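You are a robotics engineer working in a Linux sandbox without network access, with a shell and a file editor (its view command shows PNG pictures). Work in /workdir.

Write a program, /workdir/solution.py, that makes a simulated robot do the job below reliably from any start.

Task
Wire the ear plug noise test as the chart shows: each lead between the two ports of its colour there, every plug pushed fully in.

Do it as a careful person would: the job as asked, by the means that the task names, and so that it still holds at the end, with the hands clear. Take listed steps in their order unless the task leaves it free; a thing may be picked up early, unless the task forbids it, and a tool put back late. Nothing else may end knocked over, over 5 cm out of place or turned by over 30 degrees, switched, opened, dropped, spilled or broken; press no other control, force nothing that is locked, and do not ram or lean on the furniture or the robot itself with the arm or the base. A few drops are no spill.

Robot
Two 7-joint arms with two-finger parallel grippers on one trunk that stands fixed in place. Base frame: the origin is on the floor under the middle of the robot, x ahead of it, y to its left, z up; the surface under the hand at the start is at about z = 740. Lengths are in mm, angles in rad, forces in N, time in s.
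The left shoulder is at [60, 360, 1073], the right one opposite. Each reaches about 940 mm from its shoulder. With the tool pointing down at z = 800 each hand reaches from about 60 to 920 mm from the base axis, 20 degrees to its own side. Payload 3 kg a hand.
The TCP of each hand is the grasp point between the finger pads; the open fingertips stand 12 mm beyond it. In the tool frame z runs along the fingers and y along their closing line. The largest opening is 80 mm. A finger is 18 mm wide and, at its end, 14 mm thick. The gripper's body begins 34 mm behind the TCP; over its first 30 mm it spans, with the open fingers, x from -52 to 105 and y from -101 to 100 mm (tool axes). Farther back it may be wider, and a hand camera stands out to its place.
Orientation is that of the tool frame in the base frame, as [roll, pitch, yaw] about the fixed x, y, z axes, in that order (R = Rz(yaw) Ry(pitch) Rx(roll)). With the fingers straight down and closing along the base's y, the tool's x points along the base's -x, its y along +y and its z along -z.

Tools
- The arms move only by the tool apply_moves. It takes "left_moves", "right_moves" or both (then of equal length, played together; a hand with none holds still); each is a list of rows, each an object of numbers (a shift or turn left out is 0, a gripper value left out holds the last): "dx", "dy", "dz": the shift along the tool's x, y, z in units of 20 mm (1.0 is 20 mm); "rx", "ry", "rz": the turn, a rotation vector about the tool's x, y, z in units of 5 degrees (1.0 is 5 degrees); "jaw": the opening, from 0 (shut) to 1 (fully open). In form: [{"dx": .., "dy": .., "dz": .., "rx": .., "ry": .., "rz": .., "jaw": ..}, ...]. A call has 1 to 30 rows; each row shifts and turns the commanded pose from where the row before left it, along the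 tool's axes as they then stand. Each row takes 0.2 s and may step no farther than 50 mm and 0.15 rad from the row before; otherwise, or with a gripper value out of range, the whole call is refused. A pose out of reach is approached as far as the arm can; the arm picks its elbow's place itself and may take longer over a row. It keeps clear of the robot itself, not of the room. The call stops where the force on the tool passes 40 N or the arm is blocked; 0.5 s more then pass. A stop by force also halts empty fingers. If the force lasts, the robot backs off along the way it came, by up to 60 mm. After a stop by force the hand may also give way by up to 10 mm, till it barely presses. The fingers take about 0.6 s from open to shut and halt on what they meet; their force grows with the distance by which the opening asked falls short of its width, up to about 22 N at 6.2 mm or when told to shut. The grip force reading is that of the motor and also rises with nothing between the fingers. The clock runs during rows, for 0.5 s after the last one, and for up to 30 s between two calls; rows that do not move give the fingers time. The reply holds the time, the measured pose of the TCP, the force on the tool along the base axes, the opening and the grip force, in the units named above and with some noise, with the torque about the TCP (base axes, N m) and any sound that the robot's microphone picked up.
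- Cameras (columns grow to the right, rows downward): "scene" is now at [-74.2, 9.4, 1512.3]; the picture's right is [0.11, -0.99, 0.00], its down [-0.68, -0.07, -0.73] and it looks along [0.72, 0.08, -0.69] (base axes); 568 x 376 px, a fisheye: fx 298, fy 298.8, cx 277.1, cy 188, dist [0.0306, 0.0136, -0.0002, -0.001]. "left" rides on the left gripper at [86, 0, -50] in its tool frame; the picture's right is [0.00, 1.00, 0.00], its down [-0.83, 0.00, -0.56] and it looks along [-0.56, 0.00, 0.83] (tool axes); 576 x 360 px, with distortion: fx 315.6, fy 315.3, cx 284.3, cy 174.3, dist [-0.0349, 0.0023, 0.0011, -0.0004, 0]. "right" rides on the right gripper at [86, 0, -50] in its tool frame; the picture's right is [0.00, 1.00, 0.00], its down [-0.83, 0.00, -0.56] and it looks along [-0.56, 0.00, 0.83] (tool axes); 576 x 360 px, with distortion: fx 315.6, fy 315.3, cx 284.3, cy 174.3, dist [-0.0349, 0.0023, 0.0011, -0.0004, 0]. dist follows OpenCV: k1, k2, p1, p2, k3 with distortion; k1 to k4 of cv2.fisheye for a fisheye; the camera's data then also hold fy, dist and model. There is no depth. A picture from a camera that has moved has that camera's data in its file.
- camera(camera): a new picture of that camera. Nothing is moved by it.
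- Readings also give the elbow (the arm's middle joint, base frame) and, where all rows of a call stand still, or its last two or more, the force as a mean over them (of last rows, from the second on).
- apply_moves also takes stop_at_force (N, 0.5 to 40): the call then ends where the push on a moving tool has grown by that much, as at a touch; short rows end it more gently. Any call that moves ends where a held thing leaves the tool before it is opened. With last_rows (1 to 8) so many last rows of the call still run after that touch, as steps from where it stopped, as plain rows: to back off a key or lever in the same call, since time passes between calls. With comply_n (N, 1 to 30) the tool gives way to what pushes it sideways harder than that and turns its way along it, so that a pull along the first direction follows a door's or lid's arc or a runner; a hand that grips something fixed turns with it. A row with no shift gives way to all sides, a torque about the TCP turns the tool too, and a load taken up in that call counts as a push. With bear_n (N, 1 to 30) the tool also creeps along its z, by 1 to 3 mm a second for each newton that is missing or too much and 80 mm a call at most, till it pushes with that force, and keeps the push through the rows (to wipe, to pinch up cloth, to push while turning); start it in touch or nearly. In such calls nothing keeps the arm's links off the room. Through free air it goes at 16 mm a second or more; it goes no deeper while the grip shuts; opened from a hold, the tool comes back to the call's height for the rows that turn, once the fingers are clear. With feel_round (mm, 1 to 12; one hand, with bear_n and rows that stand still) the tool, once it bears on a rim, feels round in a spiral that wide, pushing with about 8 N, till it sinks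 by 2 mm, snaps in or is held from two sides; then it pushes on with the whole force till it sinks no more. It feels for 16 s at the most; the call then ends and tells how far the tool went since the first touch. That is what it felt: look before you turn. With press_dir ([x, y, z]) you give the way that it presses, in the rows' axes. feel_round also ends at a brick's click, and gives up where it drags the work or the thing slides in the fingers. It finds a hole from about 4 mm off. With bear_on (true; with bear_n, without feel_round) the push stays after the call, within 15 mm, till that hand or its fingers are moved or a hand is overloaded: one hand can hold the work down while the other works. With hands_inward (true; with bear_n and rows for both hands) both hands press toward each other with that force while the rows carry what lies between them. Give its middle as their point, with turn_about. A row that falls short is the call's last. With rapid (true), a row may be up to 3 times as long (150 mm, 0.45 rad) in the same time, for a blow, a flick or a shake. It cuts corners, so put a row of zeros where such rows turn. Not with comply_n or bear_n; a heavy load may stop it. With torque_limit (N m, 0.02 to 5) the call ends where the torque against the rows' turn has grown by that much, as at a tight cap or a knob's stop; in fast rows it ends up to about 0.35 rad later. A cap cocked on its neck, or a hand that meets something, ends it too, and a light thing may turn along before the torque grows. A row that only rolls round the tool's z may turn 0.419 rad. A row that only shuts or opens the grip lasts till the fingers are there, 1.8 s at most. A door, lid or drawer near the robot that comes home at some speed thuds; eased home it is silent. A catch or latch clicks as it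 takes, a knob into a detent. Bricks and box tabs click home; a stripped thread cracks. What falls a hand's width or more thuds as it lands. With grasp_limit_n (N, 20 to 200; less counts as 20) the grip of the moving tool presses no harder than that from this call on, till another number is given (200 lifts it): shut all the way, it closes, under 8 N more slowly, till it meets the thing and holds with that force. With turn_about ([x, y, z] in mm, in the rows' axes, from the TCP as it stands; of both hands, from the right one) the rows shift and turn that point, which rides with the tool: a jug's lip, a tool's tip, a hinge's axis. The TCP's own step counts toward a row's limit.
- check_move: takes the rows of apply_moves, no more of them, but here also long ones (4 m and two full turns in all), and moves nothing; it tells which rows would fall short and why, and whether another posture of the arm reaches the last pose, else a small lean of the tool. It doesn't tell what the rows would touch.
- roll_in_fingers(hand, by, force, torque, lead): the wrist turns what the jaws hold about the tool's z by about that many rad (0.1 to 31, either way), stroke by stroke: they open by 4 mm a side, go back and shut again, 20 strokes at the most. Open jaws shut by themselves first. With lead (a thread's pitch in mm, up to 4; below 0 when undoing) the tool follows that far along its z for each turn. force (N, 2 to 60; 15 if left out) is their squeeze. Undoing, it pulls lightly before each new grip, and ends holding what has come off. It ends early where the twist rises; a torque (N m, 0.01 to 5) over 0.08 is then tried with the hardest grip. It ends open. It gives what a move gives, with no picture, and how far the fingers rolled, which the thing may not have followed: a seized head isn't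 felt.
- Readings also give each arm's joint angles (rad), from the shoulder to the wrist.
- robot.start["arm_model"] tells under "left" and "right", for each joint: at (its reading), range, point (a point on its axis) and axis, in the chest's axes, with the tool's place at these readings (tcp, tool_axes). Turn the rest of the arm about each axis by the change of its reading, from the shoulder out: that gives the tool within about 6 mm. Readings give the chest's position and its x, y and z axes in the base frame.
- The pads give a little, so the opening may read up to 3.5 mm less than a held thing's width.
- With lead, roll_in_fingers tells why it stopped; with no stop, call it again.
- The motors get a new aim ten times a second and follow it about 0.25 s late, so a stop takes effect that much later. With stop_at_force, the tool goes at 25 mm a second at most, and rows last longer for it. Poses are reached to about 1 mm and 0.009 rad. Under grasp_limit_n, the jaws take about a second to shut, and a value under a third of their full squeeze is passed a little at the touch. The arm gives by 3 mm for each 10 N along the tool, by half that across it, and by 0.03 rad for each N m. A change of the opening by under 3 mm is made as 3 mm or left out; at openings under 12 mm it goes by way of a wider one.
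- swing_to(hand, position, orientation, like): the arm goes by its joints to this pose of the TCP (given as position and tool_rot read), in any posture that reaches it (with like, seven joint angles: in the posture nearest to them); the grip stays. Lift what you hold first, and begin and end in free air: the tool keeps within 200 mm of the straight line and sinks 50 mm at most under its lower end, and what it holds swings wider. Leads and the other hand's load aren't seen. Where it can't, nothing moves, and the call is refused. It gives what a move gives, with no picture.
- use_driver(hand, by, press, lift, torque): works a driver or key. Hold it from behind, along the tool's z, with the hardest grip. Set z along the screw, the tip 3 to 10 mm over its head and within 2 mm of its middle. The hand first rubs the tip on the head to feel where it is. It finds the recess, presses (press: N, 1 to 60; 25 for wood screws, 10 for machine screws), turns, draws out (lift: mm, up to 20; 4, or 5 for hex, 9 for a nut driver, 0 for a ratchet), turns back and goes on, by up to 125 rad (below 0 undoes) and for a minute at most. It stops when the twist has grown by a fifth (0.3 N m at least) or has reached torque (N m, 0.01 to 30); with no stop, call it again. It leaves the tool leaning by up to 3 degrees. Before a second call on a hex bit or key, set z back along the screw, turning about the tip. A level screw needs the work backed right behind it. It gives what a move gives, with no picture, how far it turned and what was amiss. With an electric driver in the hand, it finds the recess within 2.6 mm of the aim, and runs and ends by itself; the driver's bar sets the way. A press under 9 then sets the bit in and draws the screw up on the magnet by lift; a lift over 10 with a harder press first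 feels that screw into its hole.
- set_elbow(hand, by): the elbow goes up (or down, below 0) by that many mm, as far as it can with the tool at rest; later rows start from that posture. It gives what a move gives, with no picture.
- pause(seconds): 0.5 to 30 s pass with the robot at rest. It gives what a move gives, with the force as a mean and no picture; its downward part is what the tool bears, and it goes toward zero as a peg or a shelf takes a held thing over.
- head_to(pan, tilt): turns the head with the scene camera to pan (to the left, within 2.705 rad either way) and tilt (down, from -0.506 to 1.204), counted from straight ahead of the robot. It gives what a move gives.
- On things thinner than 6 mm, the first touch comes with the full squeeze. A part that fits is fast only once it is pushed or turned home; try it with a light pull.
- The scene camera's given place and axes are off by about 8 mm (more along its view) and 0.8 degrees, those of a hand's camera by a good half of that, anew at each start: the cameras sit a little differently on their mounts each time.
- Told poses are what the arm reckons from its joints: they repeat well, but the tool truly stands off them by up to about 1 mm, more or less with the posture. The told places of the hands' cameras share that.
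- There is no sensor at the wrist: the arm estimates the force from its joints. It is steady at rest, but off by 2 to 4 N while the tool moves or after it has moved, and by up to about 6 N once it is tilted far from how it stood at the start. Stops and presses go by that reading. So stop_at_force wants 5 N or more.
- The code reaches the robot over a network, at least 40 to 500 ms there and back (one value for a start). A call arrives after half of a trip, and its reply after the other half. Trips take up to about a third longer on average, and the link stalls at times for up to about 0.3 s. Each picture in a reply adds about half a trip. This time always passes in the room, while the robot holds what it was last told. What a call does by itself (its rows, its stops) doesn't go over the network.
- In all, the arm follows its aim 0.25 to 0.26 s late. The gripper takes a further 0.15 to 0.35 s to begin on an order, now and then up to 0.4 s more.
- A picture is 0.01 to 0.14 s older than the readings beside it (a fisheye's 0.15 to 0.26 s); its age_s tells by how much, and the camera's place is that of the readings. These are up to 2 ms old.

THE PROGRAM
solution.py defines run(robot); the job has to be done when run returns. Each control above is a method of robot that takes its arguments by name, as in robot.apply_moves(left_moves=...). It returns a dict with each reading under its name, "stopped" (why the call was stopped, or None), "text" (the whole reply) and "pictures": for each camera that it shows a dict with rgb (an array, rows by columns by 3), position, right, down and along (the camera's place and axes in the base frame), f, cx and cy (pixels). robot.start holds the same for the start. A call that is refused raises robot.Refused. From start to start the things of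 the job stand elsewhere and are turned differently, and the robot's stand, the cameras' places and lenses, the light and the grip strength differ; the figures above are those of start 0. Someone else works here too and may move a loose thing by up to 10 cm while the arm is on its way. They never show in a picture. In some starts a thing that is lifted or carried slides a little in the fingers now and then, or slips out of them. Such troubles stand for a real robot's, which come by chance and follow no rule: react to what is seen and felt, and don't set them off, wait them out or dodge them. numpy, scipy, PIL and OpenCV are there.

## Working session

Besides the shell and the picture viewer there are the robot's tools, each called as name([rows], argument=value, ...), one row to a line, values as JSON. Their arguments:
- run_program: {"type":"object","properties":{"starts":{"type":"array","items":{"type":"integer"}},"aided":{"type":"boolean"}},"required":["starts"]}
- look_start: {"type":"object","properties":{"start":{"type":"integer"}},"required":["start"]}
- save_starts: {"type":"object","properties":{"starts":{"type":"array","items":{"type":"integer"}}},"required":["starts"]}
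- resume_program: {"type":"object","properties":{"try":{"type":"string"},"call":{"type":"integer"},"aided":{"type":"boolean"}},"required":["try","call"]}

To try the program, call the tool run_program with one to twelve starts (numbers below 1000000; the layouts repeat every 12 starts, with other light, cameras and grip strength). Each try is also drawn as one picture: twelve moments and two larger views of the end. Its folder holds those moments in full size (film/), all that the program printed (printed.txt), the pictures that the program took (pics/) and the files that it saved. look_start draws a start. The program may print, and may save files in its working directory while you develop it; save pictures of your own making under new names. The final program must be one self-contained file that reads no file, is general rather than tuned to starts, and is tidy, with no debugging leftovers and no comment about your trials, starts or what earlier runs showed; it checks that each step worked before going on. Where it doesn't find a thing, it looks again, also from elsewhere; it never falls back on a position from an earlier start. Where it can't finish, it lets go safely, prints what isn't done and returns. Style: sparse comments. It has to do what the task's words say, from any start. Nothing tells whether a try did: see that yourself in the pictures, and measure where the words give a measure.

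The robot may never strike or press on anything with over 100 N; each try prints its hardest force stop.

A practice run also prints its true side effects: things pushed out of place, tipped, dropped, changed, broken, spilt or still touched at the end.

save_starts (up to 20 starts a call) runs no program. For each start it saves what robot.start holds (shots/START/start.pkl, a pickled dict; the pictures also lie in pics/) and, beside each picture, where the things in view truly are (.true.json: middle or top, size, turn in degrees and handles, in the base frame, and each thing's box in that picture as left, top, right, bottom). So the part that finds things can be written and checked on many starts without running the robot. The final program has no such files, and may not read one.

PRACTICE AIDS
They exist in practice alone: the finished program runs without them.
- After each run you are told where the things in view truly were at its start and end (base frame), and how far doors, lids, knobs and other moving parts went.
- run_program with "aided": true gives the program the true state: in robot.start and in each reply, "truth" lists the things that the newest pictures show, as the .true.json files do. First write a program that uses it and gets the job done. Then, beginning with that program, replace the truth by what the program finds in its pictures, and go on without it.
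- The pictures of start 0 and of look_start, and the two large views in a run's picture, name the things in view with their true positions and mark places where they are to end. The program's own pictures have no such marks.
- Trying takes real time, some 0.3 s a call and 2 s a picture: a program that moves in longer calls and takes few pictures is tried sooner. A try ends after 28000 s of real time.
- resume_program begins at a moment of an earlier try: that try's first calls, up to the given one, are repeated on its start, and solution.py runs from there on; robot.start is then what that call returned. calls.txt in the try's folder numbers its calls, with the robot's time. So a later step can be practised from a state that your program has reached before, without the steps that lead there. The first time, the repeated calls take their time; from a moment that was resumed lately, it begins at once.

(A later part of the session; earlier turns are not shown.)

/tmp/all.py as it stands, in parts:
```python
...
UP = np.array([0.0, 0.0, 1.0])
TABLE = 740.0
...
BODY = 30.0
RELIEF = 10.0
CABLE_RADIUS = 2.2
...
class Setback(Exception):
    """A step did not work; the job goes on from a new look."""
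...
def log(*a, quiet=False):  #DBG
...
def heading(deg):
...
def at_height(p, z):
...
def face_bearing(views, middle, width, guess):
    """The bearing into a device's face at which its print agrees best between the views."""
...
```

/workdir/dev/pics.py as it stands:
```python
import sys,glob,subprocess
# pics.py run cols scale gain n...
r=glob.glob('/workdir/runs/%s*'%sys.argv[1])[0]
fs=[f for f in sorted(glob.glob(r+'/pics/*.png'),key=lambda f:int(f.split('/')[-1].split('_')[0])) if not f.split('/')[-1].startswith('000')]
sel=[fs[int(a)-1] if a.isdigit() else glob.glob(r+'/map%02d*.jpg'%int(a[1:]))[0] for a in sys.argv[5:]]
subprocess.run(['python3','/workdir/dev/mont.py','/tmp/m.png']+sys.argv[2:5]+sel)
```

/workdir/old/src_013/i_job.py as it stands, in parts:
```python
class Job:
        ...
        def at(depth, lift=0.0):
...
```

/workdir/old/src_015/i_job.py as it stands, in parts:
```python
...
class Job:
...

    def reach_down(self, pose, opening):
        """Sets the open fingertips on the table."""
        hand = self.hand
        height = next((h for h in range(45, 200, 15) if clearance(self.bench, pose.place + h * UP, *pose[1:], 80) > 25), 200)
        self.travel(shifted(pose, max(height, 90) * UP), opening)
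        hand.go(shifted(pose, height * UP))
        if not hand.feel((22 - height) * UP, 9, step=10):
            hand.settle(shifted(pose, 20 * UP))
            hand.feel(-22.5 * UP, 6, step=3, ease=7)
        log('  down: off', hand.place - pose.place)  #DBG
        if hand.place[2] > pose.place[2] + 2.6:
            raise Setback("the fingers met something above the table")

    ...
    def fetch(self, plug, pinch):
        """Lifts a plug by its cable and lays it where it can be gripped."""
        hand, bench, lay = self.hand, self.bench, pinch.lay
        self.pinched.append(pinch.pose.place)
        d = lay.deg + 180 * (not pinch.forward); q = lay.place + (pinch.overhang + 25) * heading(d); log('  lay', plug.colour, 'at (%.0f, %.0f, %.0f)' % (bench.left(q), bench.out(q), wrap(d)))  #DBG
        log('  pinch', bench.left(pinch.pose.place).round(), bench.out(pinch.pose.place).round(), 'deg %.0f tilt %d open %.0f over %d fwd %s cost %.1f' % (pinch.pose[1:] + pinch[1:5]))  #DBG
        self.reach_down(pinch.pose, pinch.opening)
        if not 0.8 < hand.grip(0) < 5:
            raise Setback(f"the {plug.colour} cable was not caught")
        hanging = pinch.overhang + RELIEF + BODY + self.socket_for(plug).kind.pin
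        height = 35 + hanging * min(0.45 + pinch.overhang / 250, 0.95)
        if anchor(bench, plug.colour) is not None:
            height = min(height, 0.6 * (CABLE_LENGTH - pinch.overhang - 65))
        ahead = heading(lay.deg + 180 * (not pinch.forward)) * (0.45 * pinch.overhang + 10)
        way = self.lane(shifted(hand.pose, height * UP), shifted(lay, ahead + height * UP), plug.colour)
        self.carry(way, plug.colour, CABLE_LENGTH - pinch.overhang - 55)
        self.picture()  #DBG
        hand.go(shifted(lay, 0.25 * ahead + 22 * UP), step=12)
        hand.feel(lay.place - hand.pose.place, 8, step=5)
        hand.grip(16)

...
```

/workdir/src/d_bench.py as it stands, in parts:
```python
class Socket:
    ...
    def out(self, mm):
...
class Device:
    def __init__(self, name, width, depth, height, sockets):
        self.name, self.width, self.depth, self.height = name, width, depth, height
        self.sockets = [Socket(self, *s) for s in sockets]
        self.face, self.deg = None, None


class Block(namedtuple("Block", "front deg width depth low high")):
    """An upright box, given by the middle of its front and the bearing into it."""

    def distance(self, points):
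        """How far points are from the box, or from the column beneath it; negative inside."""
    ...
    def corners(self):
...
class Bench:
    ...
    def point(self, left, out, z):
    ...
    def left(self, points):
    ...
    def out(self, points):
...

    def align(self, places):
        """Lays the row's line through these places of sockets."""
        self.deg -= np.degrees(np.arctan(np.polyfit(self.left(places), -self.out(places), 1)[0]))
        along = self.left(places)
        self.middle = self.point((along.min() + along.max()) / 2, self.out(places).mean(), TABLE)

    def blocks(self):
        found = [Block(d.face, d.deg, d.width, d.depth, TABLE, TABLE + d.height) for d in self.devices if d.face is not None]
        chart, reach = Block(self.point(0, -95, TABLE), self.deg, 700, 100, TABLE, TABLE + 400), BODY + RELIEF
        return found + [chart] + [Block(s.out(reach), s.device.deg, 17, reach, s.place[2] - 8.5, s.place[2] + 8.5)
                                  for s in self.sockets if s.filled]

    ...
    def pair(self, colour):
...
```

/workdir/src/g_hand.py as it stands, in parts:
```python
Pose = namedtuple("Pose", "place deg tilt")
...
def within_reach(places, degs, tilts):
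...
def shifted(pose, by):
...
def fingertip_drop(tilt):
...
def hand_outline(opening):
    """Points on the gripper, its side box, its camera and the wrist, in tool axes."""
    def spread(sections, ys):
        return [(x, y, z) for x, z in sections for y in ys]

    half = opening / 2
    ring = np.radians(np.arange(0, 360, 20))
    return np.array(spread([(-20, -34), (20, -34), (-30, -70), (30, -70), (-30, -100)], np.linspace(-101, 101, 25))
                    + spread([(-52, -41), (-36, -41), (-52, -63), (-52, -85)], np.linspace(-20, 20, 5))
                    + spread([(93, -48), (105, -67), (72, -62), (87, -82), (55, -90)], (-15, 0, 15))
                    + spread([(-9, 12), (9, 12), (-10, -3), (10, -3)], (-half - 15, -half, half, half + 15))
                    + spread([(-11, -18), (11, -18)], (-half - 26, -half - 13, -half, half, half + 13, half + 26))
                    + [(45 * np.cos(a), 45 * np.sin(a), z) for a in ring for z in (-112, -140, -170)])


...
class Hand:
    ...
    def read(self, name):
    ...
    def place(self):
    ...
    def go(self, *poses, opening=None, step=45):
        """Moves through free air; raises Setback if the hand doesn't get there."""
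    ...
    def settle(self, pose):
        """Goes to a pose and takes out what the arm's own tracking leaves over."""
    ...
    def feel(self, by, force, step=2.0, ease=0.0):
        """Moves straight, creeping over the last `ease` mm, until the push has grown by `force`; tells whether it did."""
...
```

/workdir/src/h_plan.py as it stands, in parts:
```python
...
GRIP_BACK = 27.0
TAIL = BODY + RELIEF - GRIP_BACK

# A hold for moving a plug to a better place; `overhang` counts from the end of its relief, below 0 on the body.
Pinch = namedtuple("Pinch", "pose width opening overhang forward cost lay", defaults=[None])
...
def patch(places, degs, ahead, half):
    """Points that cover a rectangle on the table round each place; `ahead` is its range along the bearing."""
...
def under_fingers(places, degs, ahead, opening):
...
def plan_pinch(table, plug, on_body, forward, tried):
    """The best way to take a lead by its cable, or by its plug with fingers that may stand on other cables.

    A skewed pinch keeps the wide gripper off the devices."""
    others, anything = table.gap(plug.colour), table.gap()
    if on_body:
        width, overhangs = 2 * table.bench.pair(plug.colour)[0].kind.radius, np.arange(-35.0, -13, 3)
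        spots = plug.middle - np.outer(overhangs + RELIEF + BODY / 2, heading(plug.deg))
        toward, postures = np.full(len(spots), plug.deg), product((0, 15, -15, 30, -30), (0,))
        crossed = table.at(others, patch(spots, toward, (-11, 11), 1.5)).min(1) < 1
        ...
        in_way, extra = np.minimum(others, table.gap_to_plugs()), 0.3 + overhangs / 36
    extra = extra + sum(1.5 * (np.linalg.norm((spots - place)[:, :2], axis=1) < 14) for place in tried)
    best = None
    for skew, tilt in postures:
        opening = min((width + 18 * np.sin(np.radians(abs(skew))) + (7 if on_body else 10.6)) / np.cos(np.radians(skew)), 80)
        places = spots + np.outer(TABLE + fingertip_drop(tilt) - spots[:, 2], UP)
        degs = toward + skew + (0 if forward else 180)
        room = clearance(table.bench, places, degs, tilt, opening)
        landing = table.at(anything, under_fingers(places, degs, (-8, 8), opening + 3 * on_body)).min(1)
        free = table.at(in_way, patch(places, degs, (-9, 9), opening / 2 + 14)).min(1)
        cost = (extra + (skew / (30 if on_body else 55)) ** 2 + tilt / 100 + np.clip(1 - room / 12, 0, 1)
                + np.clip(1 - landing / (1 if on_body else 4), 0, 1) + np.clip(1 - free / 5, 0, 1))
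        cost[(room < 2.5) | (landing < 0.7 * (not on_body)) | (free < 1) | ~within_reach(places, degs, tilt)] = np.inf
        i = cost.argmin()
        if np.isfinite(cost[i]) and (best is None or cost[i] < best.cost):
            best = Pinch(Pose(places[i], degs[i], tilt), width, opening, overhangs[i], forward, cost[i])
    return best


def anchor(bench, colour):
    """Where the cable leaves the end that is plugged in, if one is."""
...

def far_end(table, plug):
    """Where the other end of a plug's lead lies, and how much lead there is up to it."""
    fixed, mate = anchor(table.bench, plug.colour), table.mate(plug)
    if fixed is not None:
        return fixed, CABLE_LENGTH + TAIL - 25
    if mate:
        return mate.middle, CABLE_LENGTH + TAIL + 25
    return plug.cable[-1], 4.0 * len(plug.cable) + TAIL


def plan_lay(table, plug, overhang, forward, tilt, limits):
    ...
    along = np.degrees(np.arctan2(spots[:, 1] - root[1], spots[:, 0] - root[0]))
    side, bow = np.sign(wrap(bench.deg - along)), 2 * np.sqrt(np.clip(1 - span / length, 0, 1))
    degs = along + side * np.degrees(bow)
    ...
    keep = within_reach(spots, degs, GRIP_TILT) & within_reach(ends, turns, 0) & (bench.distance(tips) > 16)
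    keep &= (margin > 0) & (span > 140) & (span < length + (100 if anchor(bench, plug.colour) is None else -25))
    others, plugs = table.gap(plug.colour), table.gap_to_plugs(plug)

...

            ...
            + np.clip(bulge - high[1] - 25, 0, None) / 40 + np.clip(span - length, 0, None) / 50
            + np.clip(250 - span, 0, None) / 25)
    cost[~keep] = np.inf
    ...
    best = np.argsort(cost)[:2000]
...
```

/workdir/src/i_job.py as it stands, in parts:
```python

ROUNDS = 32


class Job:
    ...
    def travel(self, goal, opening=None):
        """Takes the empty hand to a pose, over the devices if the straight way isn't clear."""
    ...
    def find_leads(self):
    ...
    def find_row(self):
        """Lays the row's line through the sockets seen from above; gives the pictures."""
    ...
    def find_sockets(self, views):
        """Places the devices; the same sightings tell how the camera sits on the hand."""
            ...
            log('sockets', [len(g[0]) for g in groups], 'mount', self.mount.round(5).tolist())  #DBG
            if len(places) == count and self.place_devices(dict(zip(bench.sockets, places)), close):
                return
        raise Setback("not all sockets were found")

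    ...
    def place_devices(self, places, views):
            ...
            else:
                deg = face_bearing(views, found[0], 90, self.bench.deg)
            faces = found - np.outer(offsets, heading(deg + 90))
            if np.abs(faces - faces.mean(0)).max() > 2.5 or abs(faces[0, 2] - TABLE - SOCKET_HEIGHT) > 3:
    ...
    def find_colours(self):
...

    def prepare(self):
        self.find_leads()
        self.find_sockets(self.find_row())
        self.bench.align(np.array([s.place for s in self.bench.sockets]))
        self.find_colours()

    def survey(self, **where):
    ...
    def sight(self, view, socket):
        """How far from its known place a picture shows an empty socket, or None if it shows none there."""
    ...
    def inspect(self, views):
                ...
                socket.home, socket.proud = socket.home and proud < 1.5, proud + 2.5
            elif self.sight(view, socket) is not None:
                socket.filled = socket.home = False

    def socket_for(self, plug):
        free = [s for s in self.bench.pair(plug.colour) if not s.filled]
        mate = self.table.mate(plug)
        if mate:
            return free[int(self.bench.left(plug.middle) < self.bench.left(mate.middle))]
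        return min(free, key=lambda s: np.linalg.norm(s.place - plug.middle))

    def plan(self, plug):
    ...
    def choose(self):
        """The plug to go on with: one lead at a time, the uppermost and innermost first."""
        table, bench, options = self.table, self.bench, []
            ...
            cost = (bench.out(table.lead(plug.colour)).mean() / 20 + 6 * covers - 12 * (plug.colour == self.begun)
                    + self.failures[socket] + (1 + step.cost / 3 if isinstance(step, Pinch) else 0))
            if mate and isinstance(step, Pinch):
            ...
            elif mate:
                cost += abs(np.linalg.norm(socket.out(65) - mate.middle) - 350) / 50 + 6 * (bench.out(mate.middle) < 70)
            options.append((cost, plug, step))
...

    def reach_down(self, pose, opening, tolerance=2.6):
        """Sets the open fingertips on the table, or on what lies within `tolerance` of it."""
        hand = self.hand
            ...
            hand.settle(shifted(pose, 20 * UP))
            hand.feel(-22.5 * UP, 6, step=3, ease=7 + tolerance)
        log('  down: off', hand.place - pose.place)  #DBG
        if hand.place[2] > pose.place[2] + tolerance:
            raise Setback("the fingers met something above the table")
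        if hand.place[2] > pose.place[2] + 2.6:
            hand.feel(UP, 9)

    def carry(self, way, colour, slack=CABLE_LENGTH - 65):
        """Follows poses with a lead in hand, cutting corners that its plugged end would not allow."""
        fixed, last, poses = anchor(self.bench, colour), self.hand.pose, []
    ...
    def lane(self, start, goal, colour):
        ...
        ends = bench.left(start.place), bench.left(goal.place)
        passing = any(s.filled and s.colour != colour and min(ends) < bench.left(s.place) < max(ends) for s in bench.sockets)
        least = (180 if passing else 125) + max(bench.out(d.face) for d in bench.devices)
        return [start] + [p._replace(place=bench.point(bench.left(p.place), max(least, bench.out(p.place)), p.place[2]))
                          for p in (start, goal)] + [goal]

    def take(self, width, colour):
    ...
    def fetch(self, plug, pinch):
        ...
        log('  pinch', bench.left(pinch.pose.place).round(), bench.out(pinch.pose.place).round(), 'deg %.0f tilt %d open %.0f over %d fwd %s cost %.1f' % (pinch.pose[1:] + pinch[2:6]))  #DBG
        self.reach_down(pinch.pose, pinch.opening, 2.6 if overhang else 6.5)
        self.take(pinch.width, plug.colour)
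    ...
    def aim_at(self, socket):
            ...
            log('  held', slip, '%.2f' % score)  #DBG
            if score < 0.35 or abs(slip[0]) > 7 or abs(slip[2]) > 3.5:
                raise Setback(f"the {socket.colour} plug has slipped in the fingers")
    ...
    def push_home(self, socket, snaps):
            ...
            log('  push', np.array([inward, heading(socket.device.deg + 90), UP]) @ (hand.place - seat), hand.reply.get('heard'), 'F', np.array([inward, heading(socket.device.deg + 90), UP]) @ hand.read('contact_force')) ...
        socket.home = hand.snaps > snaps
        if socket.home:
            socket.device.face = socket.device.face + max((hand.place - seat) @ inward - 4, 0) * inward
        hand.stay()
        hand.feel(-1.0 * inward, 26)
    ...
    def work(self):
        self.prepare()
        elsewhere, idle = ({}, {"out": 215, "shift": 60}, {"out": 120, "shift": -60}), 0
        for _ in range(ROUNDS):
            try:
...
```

```bash
cd /workdir && cp -r src old/src_016 && python3 dev/sum.py 016_start17 | grep -v "ring off\|^options" | cut -c1-200 | head -120
```

```text
== 016_start17
sockets [2, 5, 5, 6, 6, 6, 6, 2] mount [-0.11637, 3.18591, -3.7773, 0.01008, -0.00742, -0.00844]
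 level meter [601.6 43.2 780.4] -44.9
 speaker [851. 284.1 780.4] -46.2
 test ears [742. 189.5 780.4] -49.1
 battery pack [456.9 -84.9 780.4] -40.2
 lay blue at (-42, 127, -86)
 pinch -146.0 56.0 deg -72 tilt 24 open 57 over 52 fwd True cost 4.6
 grip blue [721.7 257.2 754.9] -36 -> test ears LEFT back 0.0
 held [-0.4 0.7 1.2] 0.75
 poke 0 0 depth 7.8 side -0.2 up 0.6
 push [-2.3 2.5 -0.5] None F [-14.1 -1.6 1.1]
 push [-1.3 2.3 -0.5] None F [-17.7 1.9 0.7]
 push [ 1.7 2. -0.7] None F [-18.9 6.6 -0.1]
 push [ 9.6 -2. -0.4] snap F [-10.8 4.3 -3.2]
 grip blue [518.2 168.5 754.9] -56 -> level meter LEFT back 0.0
 held [ 0. 0.8 -0.5] 0.58
 poke 0 0 depth 8.6 side 0.2 up -0.3
 push [ 1.4 0.2 -0.2] snap F [-12.2 -0.9 2.1]
 grip red [701.7 296.5 754.9] 48 -> test ears RIGHT back 0.0
SETBACK the fingers met something above the table
 lay red at (-149, 102, -80)
 pinch -229.0 89.0 deg -111 tilt 8 open 25 over 24 fwd True cost 2.2
 grip red [472.9 75.9 754.9] -63 -> level meter RIGHT back 0.0
 held [1.8 0.4 1.3] 0.77
 held [1. 0.4 1.1] 0.76
 poke 0 0 depth 8.3 side -0.1 up 0.5
 push [ 1.2 0.1 -0.4] snap F [-10.2 -3.1 0.9]
 lay red at (253, 116, 23)
 pinch 186.0 97.0 deg -9 tilt 0 open 36 over -32 fwd True cost 3.2
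 grip red [743. 351.5 754.9] 23 -> test ears RIGHT back 0.0
 held [2.2 0.4 0.1] 0.79
 held [2.6 0.9 0.1] 0.80
 poke 0 0 depth 3.8 side -0.1 up -0.0
 again depth 10.5 False F [-1.6 -3. -0.1]
 push [ 1. 0.5 -0.5] snap F [-9.9 -5.3 1.7]
 grip yellow [426.5 103.9 754.9] -132 -> level meter TONE back 0.0
 held [-0.4 0.7 1.2] 0.59
 held [0.2 0.5 1.3] 0.60
 poke 0 0 depth 2.6 side -0.2 up -1.0
 again depth 7.8 False F [-8.6 -5. -0.6]
 push [-3.4 0.6 0. ] None F [-22.4 -7.3 1.8]
 push [1.1 0.3 0.4] snap F [-15.6 -6.1 1.5]
 lay yellow at (305, 100, 0)
 pinch 292.0 153.0 deg 23 tilt 0 open 19 over -23 fwd True cost 0.3
 grip yellow [792.8 386.1 754.9] 3 -> speaker INPUT back 0.0
 held [-4.8 0.3 0.4] 0.65
 held [-4.4 0.2 0.6] 0.66
 poke 0 0 depth 5.5 side 0.2 up -0.3
 push [-0.8 1.6 0.2] None F [-11.9 -3.4 4.2]
 push [2.2 1.3 0.5] None F [-10.4 0.3 2.8]
 push [4.3 1. 0.3] snap F [-13.3 0.9 4.2]
 grip green [327. 21.4 754.9] -129 -> battery pack POWER back 0.0
 held [0.4 0.5 1.7] 0.59
 held [-0.8 0.6 1.3] 0.58
 poke 0 0 depth 3.0 side 0.3 up -0.7
 again depth 3.4 True F [-0.1 0.7 0.5]
 poke 0 2 depth 2.7 side 0.3 up -1.2
 again depth 3.3 True F [-3. -0.5 0. ]
 poke 0 -2 depth -0.6 side 0.7 up -0.8
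 again depth -0.5 True F [-2.9 -2.7 -0.5]
 poke 0 4 depth -0.3 side -0.4 up -0.4
 again depth 3.6 False F [-9.1 -1.6 0.3]
 push [ 0.4 -0.1 -1.4] None F [-13. -2.5 0.5]
 push [ 4.3 -0.2 -1.1] None F [-8. -2. -1.4]
 push [ 7. 0.8 -0.5] None F [-12.1 -0. -0.6]
 push [10.5 1.8 0.2] snap F [-15.5 2.7 -1.2]
 grip green [557.5 303.1 754.9] 46 -> level meter POWER back 0.0
 held [-1. 0.7 1.3] 0.66
 held [-1.6 0.7 1.4] 0.67
 poke 0 0 depth 2.4 side 0.2 up -0.4
 again depth 5.2 False F [-1.7 -1.1 0.2]
 push [0.3 0.1 0. ] snap F [-11.9 -1.2 3.9]
Setback: the fingers met something above the table
All eight plugs are seated.
```

View /workdir/start0/pics/000_scene.png

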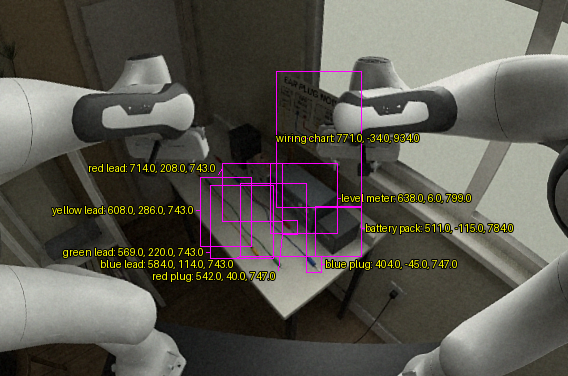

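```bash
cd /workdir && ls runs/016_start16/ | grep jpg | tr '\n' ' ' ; python3 dev/pics.py 016_start17 2 0.9 1.6 m1 m5 m9 m13 m17 m21 m25 m27 2>&1 | tail -1; ls runs/016_start17/ | grep jpg | tr '\n' ' '
```

```text
map01_survey.jpg map02_close.jpg map03_survey.jpg map04_close.jpg map05_survey.jpg map06_close.jpg map07_survey.jpg map08_close.jpg map09_survey.jpg map10_close.jpg map11_survey.jpg map12_close.jpg map13_survey.jpg map14_close.jpg map15_survey.jpg map16_close.jpg map17_survey.jpg map18_survey.jpg map19_survey.jpg map20_close.jpg map21_survey.jpg map22_close.jpg map23_survey.jpg map24_close.jpg map25_survey.jpg map26_close.jpg map27_survey.jpg map28_close.jpg map29_survey.jpg map30_survey.jpg map31_survey.jpg map32_close.jpg map33_survey.jpg map34_close.jpg map35_survey.jpg map36_survey.jpg map37_survey.jpg map38_close.jpg map39_survey.jpg map40_survey.jpg map41_survey.jpg map42_survey.jpg map43_survey.jpg map01_survey.jpg map02_close.jpg map03_survey.jpg map04_close.jpg map05_survey.jpg map06_close.jpg map07_survey.jpg map08_close.jpg map09_survey.jpg map10_close.jpg map11_survey.jpg map12_close.jpg map13_survey.jpg map14_close.jpg map15_survey.jpg map16_close.jpg map17_survey.jpg map18_close.jpg map19_survey.jpg map20_close.jpg map21_survey.jpg map22_close.jpg map23_survey.jpg map24_close.jpg map25_survey.jpg map26_close.jpg map27_survey.jpg 
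```

View /tmp/m.png

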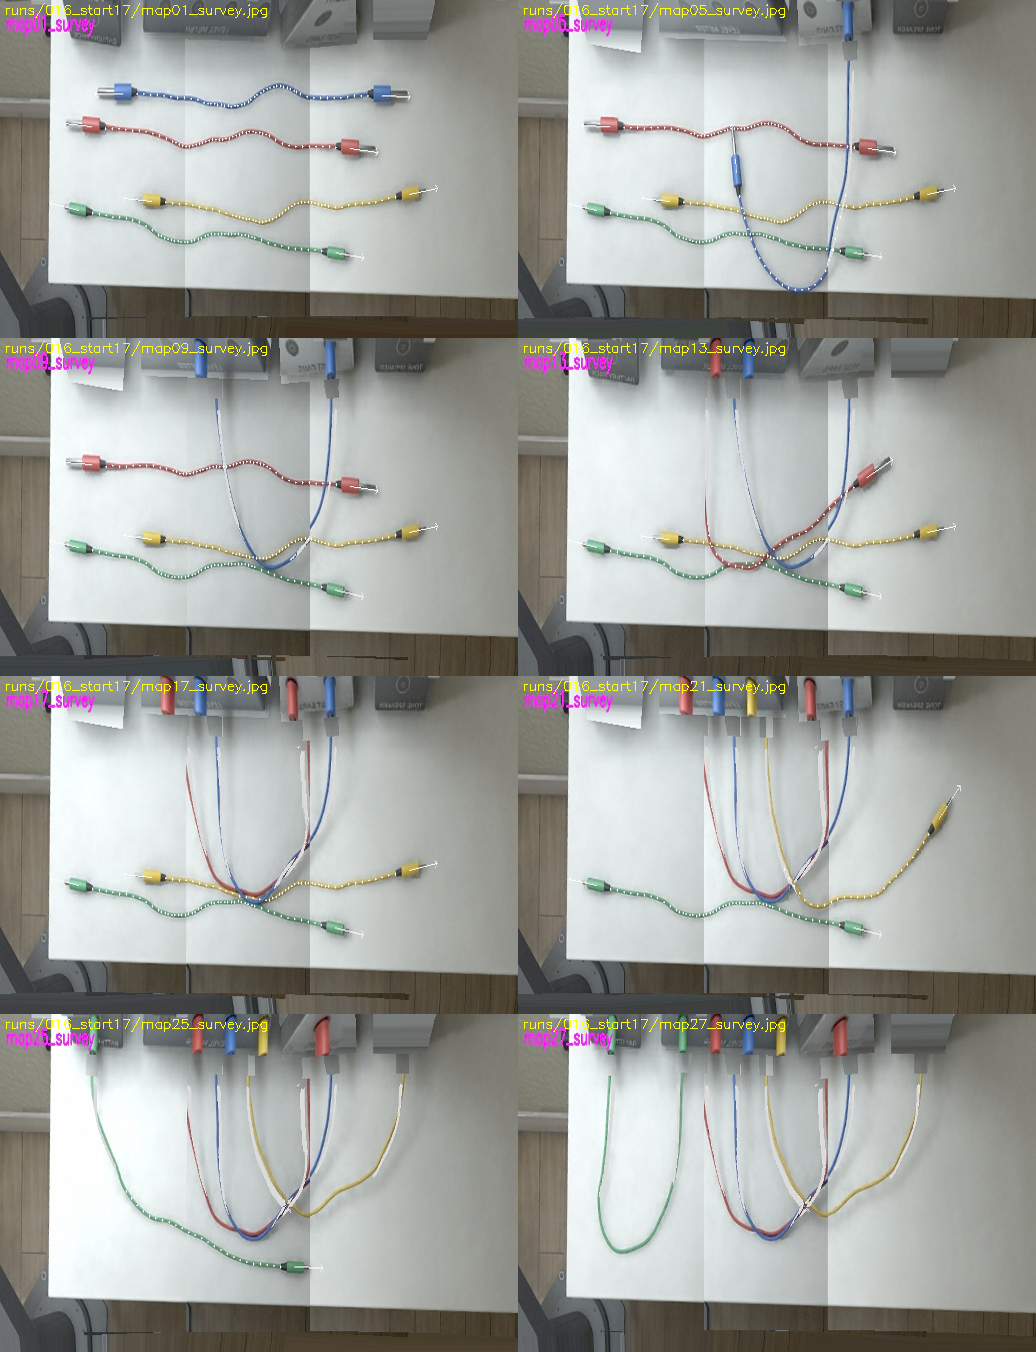

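```bash
cd /workdir && python3 - <<'EOF'
import re
def sub(f,a,b,n=1):
    s=open('src/'+f).read(); assert s.count(a)>=1,(f,a); assert n==0 or s.count(a)==n,(f,a,s.count(a)); open('src/'+f,'w').write(s.replace(a,b))

sub('d_bench.py','''        self.face, self.deg = None, None

''','''        self.face, self.deg = None, None

    @property
    def block(self):
        return Block(self.face, self.deg, self.width, self.depth, TABLE, TABLE + self.height)

''')
sub('d_bench.py','''found = [Block(d.face, d.deg, d.width, d.depth, TABLE, TABLE + d.height) for d in self.devices if d.face is not None]''','''found = [d.block for d in self.devices if d.face is not None]''')
sub('d_bench.py','''    def align(self, places):
        """Lays the row's line through these places of sockets."""
''','''    def align(self):
        """Lays the row's line through the sockets."""
        places = np.array([s.place for s in self.sockets])
''')
sub('g_hand.py','''spread([(-20, -34), (20, -34), (-30, -70)''','''spread([(-20, -34), (-10, -34), (0, -34), (10, -34), (20, -34), (-30, -70)''')
sub('g_hand.py',''', (30, -70), (-30, -100)], np.linspace(-101, 101, 25))''',''', (30, -70), (-30, -100)],
                           np.linspace(-101, 101, 25))''')
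sub('h_plan.py','(room < 2.5)','(room < 4)')
sub('h_plan.py','''(span > 140)''','''(span > 120)''')
sub('h_plan.py','''np.clip(250 - span, 0, None) / 25''','''np.clip(250 - span, 0, None) / 60''')
sub('h_plan.py','''        landing = table.at(anything, under_fingers(places, degs, (-8, 8), opening + 3 * on_body)).min(1)
        free = table.at(in_way, patch(places, degs, (-9, 9), opening / 2 + 14)).min(1)
        cost = (extra + (skew / (30 if on_body else 55)) ** 2 + tilt / 100 + np.clip(1 - room / 12, 0, 1)
                + np.clip(1 - landing / (1 if on_body else 4), 0, 1) + np.clip(1 - free / 5, 0, 1))
        cost[(room < 4) | (landing < 0.7 * (not on_body)) | (free < 1) | ~within_reach(places, degs, tilt)] = np.inf
''','''        landing = table.at(anything, under_fingers(places, degs, (-8, 8), opening + 3 * on_body)).min(1)
        swept = patch(places, degs, (-9, 9), opening / 2 + 14)
        free = table.at(in_way, swept).min(1)
        if on_body:
            landing = np.where((landing < 0.7) | (table.at(others, swept).min(1) < 1), 0, 4)
            places[landing == 0, 2] += OVER_CABLE
        cost = (extra + (skew / (30 if on_body else 55)) ** 2 + tilt / 100 + np.clip(1 - room / 12, 0, 1)
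                + np.clip(1 - landing / 4, 0, 1) + np.clip(1 - free / 5, 0, 1))
        cost[(room < 4) | (landing < 0.7 * (not on_body)) | (free < 1) | ~within_reach(places, degs, tilt)] = np.inf
''')
sub('h_plan.py','''TAIL = BODY + RELIEF - GRIP_BACK
''','''TAIL = BODY + RELIEF - GRIP_BACK
OVER_CABLE = 2 * CABLE_RADIUS + 0.4
''')
sub('h_plan.py','or by its plug with fingers that may stand on other cables.','or by its plug with fingers that may close above other cables.')

f='i_job.py'
sub(f,'''            if len(places) == count and self.place_devices(dict(zip(bench.sockets, places)), close):
                return
''','''            if len(places) == count and self.place_devices(dict(zip(bench.sockets, places)), close):
                return bench.align()
''')
sub(f,'''                deg = face_bearing(views, found[0], 90, self.bench.deg)
''','''                middle = found[0] - offsets[0] * heading(self.bench.deg + 90)
                deg = face_bearing(views, middle, device.width, self.bench.deg)
''')
sub(f,'''    def prepare(self):
        self.find_leads()
        self.find_sockets(self.find_row())
        self.bench.align(np.array([s.place for s in self.bench.sockets]))
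        self.find_colours()
''','''    def push_back(self, device, most):
        """Slides a device back with the fingertips, by `most` at the most; tells whether it met the rail."""
        hand, bench, inward = self.hand, self.bench, heading(self.bench.deg)
        i = bench.devices.index(device)
        beside = [bench.out(d.block.corners()).max() for d in bench.devices[max(i - 1, 0):i + 2] if d is not device]
        most = min(most, bench.out(device.face) - max(beside) + 21)
        if most < 3:
            return False
        touch = Pose(at_height(device.face - 15 * inward, TABLE + 49), bench.deg, 45.0)
        above, before = shifted(touch, 70 * UP - 45 * inward), shifted(touch, -11 * inward)
        self.travel(above, min(device.width / 3, 72))
        hand.go(before, step=15)
        backed = hand.feel((11 + most) * inward, 24, step=1.8)
        device.face, device.deg = device.face + max((hand.place - touch.place) @ inward, 0) * inward, bench.deg
        log('  push back', device.name, 'most %.0f' % most, backed, 'by %.1f' % ((hand.place - touch.place) @ inward))  #DBG
        hand.go(before, above, step=20)
        return backed

    def back_devices(self):
        """The devices are light enough to give way to a plug, unless they stand against the rail behind them."""
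        bench = self.bench
        loose = {d: bench.out(d.face) - SLIDE for d in bench.devices}
        for _ in range(2):
            for device in sorted(loose, key=lambda d: -bench.out(d.face)):
                with suppress(Setback):
                    if self.push_back(device, bench.out(device.face) - loose[device]):
                        del loose[device]

    def prepare(self):
        self.find_leads()
        self.find_sockets(self.find_row())
        self.find_colours()
        self.back_devices()
        self.find_sockets(self.find_row())
''')
sub(f,'ROUNDS = 32\n','ROUNDS = 32\nSLIDE = 38.0\n')
sub(f,'''            elif self.sight(view, socket) is not None:
''','''            elif not socket.home or self.sight(view, socket) is not None:
''')
sub(f,'''        free = [s for s in self.bench.pair(plug.colour) if not s.filled]
        mate = self.table.mate(plug)
        if mate:
            return free[int(self.bench.left(plug.middle) < self.bench.left(mate.middle))]
        return min(free, key=lambda s: np.linalg.norm(s.place - plug.middle))
''','''        """The socket on the plug's own side, unless the other one spares dragging the lead's far end."""
        free, mate = [s for s in self.bench.pair(plug.colour) if not s.filled], self.table.mate(plug)
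        if not mate:
            return min(free, key=lambda s: np.linalg.norm(s.place - plug.middle))
        own = free[int(self.bench.left(plug.middle) < self.bench.left(mate.middle))]
        return min(free, key=lambda s: strain(s, mate) + np.linalg.norm(s.place - own.place) / 75)
''')
sub(f,'''cost += abs(np.linalg.norm(socket.out(65) - mate.middle) - 350) / 50 + 6''','''cost += strain(socket, mate) + 6''')
sub('h_plan.py','''def far_end(table, plug):''','''def strain(socket, mate):
    """How much a lead's loose end, `mate`, is pulled or pushed about when the other goes into this socket."""
    return abs(np.linalg.norm(socket.out(65) - mate.middle) - 350) / 50


def far_end(table, plug):''')
sub(f,'''        """The plug to go on with: one lead at a time, the uppermost and innermost first."""''','''        """The plug to go on with: one lead at a time, the uppermost and innermost first, the widest arch last."""''')
sub(f,'''                    + self.failures[socket] + (1''','''                    + 3.5 * (plug.colour == bench.sockets[0].colour)
                    + self.failures[socket] + (1''')
sub(f,'''    def reach_down(self, pose, opening, tolerance=2.6):
        """Sets the open fingertips on the table, or on what lies within `tolerance` of it."""''','''    def reach_down(self, pose, opening):
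        """Brings the open fingers down to a pose, feeling for the table and for what lies on it."""''')
sub(f,'''ease=7 + tolerance)''','''ease=9.6)''')
sub(f,'''        if hand.place[2] > pose.place[2] + tolerance:
            raise Setback("the fingers met something above the table")
        if hand.place[2] > pose.place[2] + 2.6:
            hand.feel(UP, 9)
''','''        if hand.place[2] > pose.place[2] + 2.6:
            raise Setback("the fingers met something above the table")
        if pose.place[2] > TABLE + fingertip_drop(pose.tilt) + 1:
            hand.settle(pose._replace(place=at_height(pose.place, max(pose.place[2], hand.place[2] + 0.5))))
''')
sub(f,'''self.reach_down(pinch.pose, pinch.opening, 2.6 if overhang else 6.5)''','''self.reach_down(pinch.pose, pinch.opening)''')
sub(f,'''        passing = any(s.filled and s.colour != colour and min(ends) < bench.left(s.place) < max(ends) for s in bench.sockets)
        least = (180 if passing else 125) + max(bench.out(d.face) for d in bench.devices)
        return [start] + [p._replace(place=bench.point(bench.left(p.place), max(least, bench.out(p.place)), p.place[2]))
                          for p in (start, goal)] + [goal]
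''','''        passed = sum(s.filled and s.colour != colour and min(ends) < bench.left(s.place) < max(ends) for s in bench.sockets)
        least = (180 if passed else 125) + max(bench.out(d.face) for d in bench.devices)
        way = [p._replace(place=bench.point(bench.left(p.place), max(least, bench.out(p.place)), p.place[2])) for p in (start, goal)]
        fixed = anchor(bench, colour)
        if fixed is not None and passed > 2 and abs(ends[0] - bench.left(fixed)) > 130:
            wide = bench.left(fixed) + np.clip(ends[0] - bench.left(fixed), -130, 130)
            way.insert(1, start._replace(place=bench.point(wide, 310, start.place[2])))
        return [start, *way, goal]
''')
sub(f,'abs(slip[2]) > 3.5','not -3.5 < slip[2] < 6.5')
EOF
grep -n "def push_home" -A 62 src/i_job.py | head -5
```

```text
409:    def push_home(self, socket, snaps):
410-        """Pushes a plug that has entered its socket until one more snap is heard, then lets go of it."""
411-        hand, inward = self.hand, heading(socket.device.deg)
412-        seat = hand.place + ((self.holding_pose(socket, 0).place - hand.place) @ inward) * inward
413-        socket.filled = True
```

```bash
cd /workdir && grep -n -m1 -B8 -A7 "push \[ *10.5" runs/016_start17/log.txt | sed 's/ q \[[^]]*\]//' | cut -c1-220; grep -n -B7 -A8 "did not seat" runs/016_start18/log.txt | sed 's/ q \[[^]]*\]//' | cut -c1-200 | head -40
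```

```text
526-   play 5 {'stop_at_force': 12} [431.6 -64.7 788.1] F [-12.2   7.1   2.8] op 10.5  
527-   play 2 {'stop_at_force': 28} [435.9 -68.5 786.7] F [-11.5   6.5   0.5] op 10.8  
528-  push [ 0.4 -0.1 -1.4] None F [-13.   -2.5   0.5]
529-   play 1 {'stop_at_force': 28} [438.9 -71.1 787. ] F [-7.4  3.6 -1.4] op 10.8  
530-  push [ 4.3 -0.2 -1.1] None F [-8.  -2.  -1.4]
531-   play 1 {'stop_at_force': 28} [441.6 -72.1 787.6] F [-9.3  7.8 -0.6] op 10.8  
532-  push [ 7.   0.8 -0.5] None F [-12.1  -0.   -0.6]
533-   play 2 {'stop_at_force': 28} [444.9 -73.6 788.3] F [-10.1  12.   -1.2] op 10.8 snap 
534:  push [10.5  1.8  0.2] snap F [-15.5   2.7  -1.2]
535-   play 1 {'stop_at_force': 26} [444.9 -73.6 788.3] F [-7.7 10.2 -2.1] op 10.8  
536-   play 1 {} [445.  -73.5 788.4] F [-0.7  0.1  0.8] op 22.8  
537-   play 7 {} [411.4 -48.3 859.1] F [-0.6  1.1 -1.8] op 22.8  
538-   play 1 {} [410.3 -44.  859. ] F [-0.2 -0.8 -0.3] op 22.8  
539-  picture 89 left
540-   play 5 {} [343.7  25.9 970.2] F [-0.7 -1.5  0.7] op 22.8  
541-   swing [ 0.7  0.  -0.3] [-0.2 -0.1 -0.1] 
916-   play 2 {'stop_at_force': 28} [892.2 311.9 787.8] F [-4.9  4.8  1.6] op 10.8  
917-  push [12.8 -0.2  0.2] None F [-6.8 -0.4  1.6]
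918-   play 1 {'stop_at_force': 26} [892.2 311.9 787.7] F [-0.1  2.5  0.5] op 10.8  
919-   play 1 {} [892.2 311.9 787.9] F [ 1.5 -2.5 -1.1] op 22.8  
920-   play 7 {} [862.7 342.8 855.9] F [ 2.3 -3.  -1.1] op 22.8  
921-   play 1 {} [861.2 345.9 857.8] F [ 1.7 -3.8 -1.6] op 22.8  
922-  picture 151 left
923:SETBACK the yellow plug did not seat in the speaker INPUT socket
924-  picture 152 left
925-   play 2 {} [860.7 345.8 882.8] F [ 1.4 -2.2 -1.7] op 22.8  
926-   play 4 {} [796.3 406.5 969.5] F [ 2.3 -2.9 -2.4] op 22.8  
927-   swing [-0.1  0.4  0.1] [ 0.1  0.1 -0.1] 
928-  picture 153 left
929-   swing [-0.1 -0.3  0.6] [ 0.1  0.3 -0. ] 
930-  picture 154 left
931-   swing [-0.1 -0.   0.4] [ 0.1  0.1 -0. ] 
--
954-   play 2 {'stop_at_force': 28} [894.7 314.5 789.2] F [-5.1  2.1  0.6] op 10.5  
955-  push [12.6  1.5  0.1] None F [-5.  -2.4  0.6]
956-   play 1 {'stop_at_force': 26} [894.6 314.4 789.2] F [-1.4  1.   0.4] op 10.5  
957-   play 1 {} [894.6 314.5 789.3] F [ 1.  -2.6  0.6] op 23.4  
958-   play 7 {} [864.1 345.2 858.9] F [ 1.3 -2.5 -1.4] op 23.4  
959-   play 1 {} [864.7 348.7 860.2] F [ 1.1 -3.1 -0.7] op 23.4  
960-  picture 156 left
961:SETBACK the yellow plug did not seat in the speaker INPUT socket
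962-  picture 157 left
963-   play 2 {} [864.5 348.5 885.4] F [ 1.7 -1.8 -1.3] op 23.4  
964-   play 4 {} [801.7 409.8 969.7] F [ 1.  -3.  -0.6] op 23.4  
965-   swing [ 0.4  0.4 -0.1] [ 0.1 -0.1 -0.2] 
966-  picture 158 left
967-   swing [-0.5 -0.2 -0.1] [ 0.   0.2 -0. ] 
968-  picture 159 left
969-   swing [-0.6 -0.  -0.2] [ 0.   0.2 -0. ] 
--
992-   play 2 {'stop_at_force': 28} [896.3 313.8 790.5] F [-5.   4.1  0.1] op 10.5  
993-  push [14.2  0.9  0.6] None F [-6.4 -0.9  0.1]
994-   play 1 {'stop_at_force': 26} [896.2 313.7 790.5] F [-1.3  2.8 -0.8] op 10.5  
995-   play 1 {} [896.3 313.7 790.6] F [ 1.9 -1.3 -0.8] op 23.4  
996-   play 7 {} [866.3 345.4 860.3] F [ 1.8 -3.4 -1.1] op 23.4  
997-   play 1 {} [866.  347.8 860. ] F [ 1.8 -4.6 -0.4] op 23.4  
```

```bash
cd /workdir && python3 - <<'EOF'
def sub(f,a,b,n=1):
    s=open('src/'+f).read(); assert s.count(a)>=1,(f,a); assert n==0 or s.count(a)==n,(f,a,s.count(a)); open('src/'+f,'w').write(s.replace(a,b))
f='i_job.py'
sub(f,'''        socket.home = hand.snaps > snaps
        if socket.home:
            socket.device.face = socket.device.face + max((hand.place - seat) @ inward - 4, 0) * inward
''','''        socket.home, slid = hand.snaps > snaps, (hand.place - seat) @ inward - 4
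        if socket.home and slid > 0:
            socket.device.face = socket.device.face + slid * inward
        if slid > 2 and not all(s.filled for s in socket.device.sockets):
            self.lost = socket.device
''')
sub(f,'''        self.prepare()
''','''        self.prepare()
        return  #DBG TEMP
''')
EOF
python3 dev/build.py
```

```text
1455 lines
```

run_program(starts=[18,16,0,1])

```text
start 18: the program ran to its end; ended at 97 s after 65 calls; force stops 0; side effects: none; picture: runs/017_start18/film.png
truly, at the start (base frame, mm): yellow lead middle [681.0, 269.0, 743.0]; yellow plug middle [832.0, 445.0, 746.0], turned -42.0 degrees; yellow plug middle [533.0, 91.0, 746.0], turned 135.0 degrees; blue lead middle [684.0, 117.0, 743.0]; blue plug middle [850.0, 290.0, 747.0], turned 126.0 degrees; blue plug middle [518.0, -56.0, 748.0], turned -34.0 degrees; red lead middle [658.0, 167.0, 743.0]; red plug middle [834.0, 329.0, 747.0], turned 130.0 degrees; red plug middle [482.0, 4.0, 747.0], turned -37.0 degrees; green lead middle [615.0, 154.0, 747.0]; green plug middle [642.0, 99.0, 746.0], turned -55.0 degrees; green plug middle [467.0, 33.0, 746.0], turned -40.0 degrees; battery pack middle [579.0, -127.0, 784.0], turned -135.0 degrees; level meter middle [709.0, 5.0, 799.0], turned -135.0 degrees
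truly, at the end (base frame, mm): yellow lead middle [681.0, 269.0, 743.0]; yellow plug middle [832.0, 445.0, 746.0], turned -42.0 degrees; yellow plug middle [533.0, 91.0, 746.0], turned 135.0 degrees; blue lead middle [684.0, 117.0, 743.0]; blue plug middle [850.0, 290.0, 747.0], turned 126.0 degrees; blue plug middle [518.0, -56.0, 748.0], turned -34.0 degrees; red lead middle [658.0, 167.0, 743.0]; red plug middle [834.0, 329.0, 747.0], turned 130.0 degrees; red plug middle [482.0, 4.0, 747.0], turned -37.0 degrees; green lead middle [615.0, 154.0, 747.0]; green plug middle [642.0, 99.0, 746.0], turned -55.0 degrees; green plug middle [467.0, 33.0, 746.0], turned -40.0 degrees; tone speaker middle [959.0, 245.0, 816.0], turned -135.0 degrees; test ear block middle [859.0, 145.0, 787.0], turned -135.0 degrees; wiring chart middle [844.0, -23.0, 934.0], turned -135.0 degrees
Not done: no plug is seated in speaker INPUT, test ears LEFT, test ears RIGHT, level meter TONE, level meter LEFT, level meter RIGHT, level meter POWER, battery pack POWER

start 16: the program ran to its end; ended at 137 s after 86 calls; force stops 0; side effects: none; picture: runs/017_start16/film.png
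truly, at the start (base frame, mm): yellow lead middle [621.0, 267.0, 743.0]; yellow plug middle [804.0, 410.0, 746.0], turned -49.0 degrees; yellow plug middle [438.0, 125.0, 746.0], turned 123.0 degrees; blue lead middle [673.0, 108.0, 743.0]; blue plug middle [842.0, 278.0, 747.0], turned 135.0 degrees; blue plug middle [506.0, -64.0, 747.0], turned -44.0 degrees; red lead middle [645.0, 158.0, 743.0]; red plug middle [817.0, 326.0, 747.0], turned 132.0 degrees; red plug middle [473.0, -9.0, 747.0], turned -42.0 degrees; green lead middle [566.0, 159.0, 743.0]; green plug middle [733.0, 316.0, 746.0], turned -46.0 degrees; green plug middle [398.0, 2.0, 746.0], turned 133.0 degrees; battery pack middle [579.0, -127.0, 784.0], turned -135.0 degrees; level meter middle [693.0, 16.0, 799.0], turned -141.0 degrees
truly, at the end (base frame, mm): yellow lead middle [621.0, 267.0, 743.0]; yellow plug middle [804.0, 410.0, 746.0], turned -49.0 degrees; yellow plug middle [438.0, 125.0, 746.0], turned 123.0 degrees; blue lead middle [673.0, 108.0, 743.0]; blue plug middle [842.0, 278.0, 747.0], turned 135.0 degrees; blue plug middle [506.0, -64.0, 747.0], turned -44.0 degrees; red lead middle [645.0, 158.0, 743.0]; red plug middle [817.0, 326.0, 747.0], turned 132.0 degrees; red plug middle [473.0, -9.0, 747.0], turned -42.0 degrees; green lead middle [566.0, 159.0, 743.0]; green plug middle [733.0, 316.0, 746.0], turned -46.0 degrees; green plug middle [398.0, 2.0, 746.0], turned 133.0 degrees; tone speaker middle [949.0, 235.0, 816.0], turned -135.0 degrees; test ear block middle [848.0, 148.0, 787.0], turned -135.0 degrees; wiring chart middle [883.0, 10.0, 934.0], turned -134.0 degrees; level meter middle [696.0, 12.0, 799.0], turned -139.0 degrees
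Not done: no plug is seated in speaker INPUT, test ears LEFT, test ears RIGHT, level meter TONE, level meter LEFT, level meter RIGHT, level meter POWER, battery pack POWER

start 0: the program ran to its end; ended at 110 s after 63 calls; force stops 0; side effects: none; picture: runs/017_start0/film.png
truly, at the start (base frame, mm): yellow lead middle [608.0, 286.0, 743.0]; yellow plug middle [785.0, 436.0, 746.0], turned -47.0 degrees; yellow plug middle [431.0, 136.0, 746.0], turned 126.0 degrees; blue lead middle [584.0, 114.0, 743.0]; blue plug middle [767.0, 268.0, 747.0], turned 130.0 degrees; blue plug middle [404.0, -45.0, 747.0], turned -49.0 degrees; red lead middle [714.0, 208.0, 743.0]; red plug middle [885.0, 376.0, 747.0], turned 134.0 degrees; red plug middle [542.0, 40.0, 747.0], turned -45.0 degrees; green lead middle [569.0, 220.0, 743.0]; green plug middle [738.0, 377.0, 746.0], turned -47.0 degrees; green plug middle [400.0, 65.0, 746.0], turned 132.0 degrees; battery pack middle [511.0, -115.0, 784.0], turned -138.0 degrees; level meter middle [638.0, 6.0, 799.0], turned -135.0 degrees; wiring chart middle [771.0, -34.0, 934.0], turned -136.0 degrees
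truly, at the end (base frame, mm): yellow lead middle [608.0, 286.0, 743.0]; yellow plug middle [431.0, 136.0, 746.0], turned 126.0 degrees; blue lead middle [584.0, 114.0, 743.0]; blue plug middle [767.0, 268.0, 747.0], turned 130.0 degrees; blue plug middle [404.0, -45.0, 747.0], turned -49.0 degrees; red lead middle [714.0, 208.0, 743.0]; red plug middle [885.0, 376.0, 747.0], turned 134.0 degrees; red plug middle [542.0, 40.0, 747.0], turned -45.0 degrees; green lead middle [569.0, 220.0, 743.0]; green plug middle [738.0, 377.0, 746.0], turned -47.0 degrees; green plug middle [400.0, 65.0, 746.0], turned 132.0 degrees; tone speaker middle [887.0, 244.0, 816.0], turned -135.0 degrees; test ear block middle [788.0, 146.0, 787.0], turned -135.0 degrees
Not done: no plug is seated in speaker INPUT, test ears LEFT, test ears RIGHT, level meter TONE, level meter LEFT, level meter RIGHT, level meter POWER, battery pack POWER

start 1: the program ran to its end; ended at 115 s after 66 calls; force stops 0; side effects: none; picture: runs/017_start1/film.png
truly, at the start (base frame, mm): yellow lead middle [709.0, 293.0, 743.0]; yellow plug middle [827.0, 492.0, 746.0], turned -24.0 degrees; yellow plug middle [597.0, 91.0, 746.0], turned -31.0 degrees; blue lead middle [603.0, 168.0, 744.0]; blue plug middle [814.0, 282.0, 747.0], turned -67.0 degrees; blue plug middle [410.0, 28.0, 747.0], turned 128.0 degrees; red lead middle [702.0, 249.0, 744.0]; red plug middle [890.0, 398.0, 747.0], turned 126.0 degrees; red plug middle [537.0, 76.0, 747.0], turned -38.0 degrees; green lead middle [604.0, 272.0, 743.0]; green plug middle [721.0, 462.0, 746.0], turned 159.0 degrees; green plug middle [444.0, 109.0, 746.0], turned 125.0 degrees; battery pack middle [527.0, -82.0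, 784.0], turned -139.0 degrees; level meter middle [674.0, 41.0, 799.0], turned -135.0 degrees; wiring chart middle [752.0, -48.0, 934.0], turned -134.0 degrees
truly, at the end (base frame, mm): yellow lead middle [709.0, 293.0, 743.0]; yellow plug middle [597.0, 91.0, 746.0], turned -31.0 degrees; blue lead middle [603.0, 168.0, 744.0]; blue plug middle [814.0, 282.0, 747.0], turned -67.0 degrees; blue plug middle [410.0, 28.0, 747.0], turned 128.0 degrees; red lead middle [702.0, 249.0, 744.0]; red plug middle [890.0, 398.0, 747.0], turned 126.0 degrees; red plug middle [537.0, 76.0, 747.0], turned -38.0 degrees; green lead middle [604.0, 272.0, 743.0]; green plug middle [444.0, 109.0, 746.0], turned 125.0 degrees; tone speaker middle [917.0, 273.0, 816.0], turned -135.0 degrees; test ear block middle [814.0, 170.0, 787.0], turned -135.0 degrees; level meter middle [674.0, 40.0, 799.0], turned -135.0 degrees
Not done: no plug is seated in speaker INPUT, test ears LEFT, test ears RIGHT, level meter TONE, level meter LEFT, level meter RIGHT, level meter POWER, battery pack POWER
```

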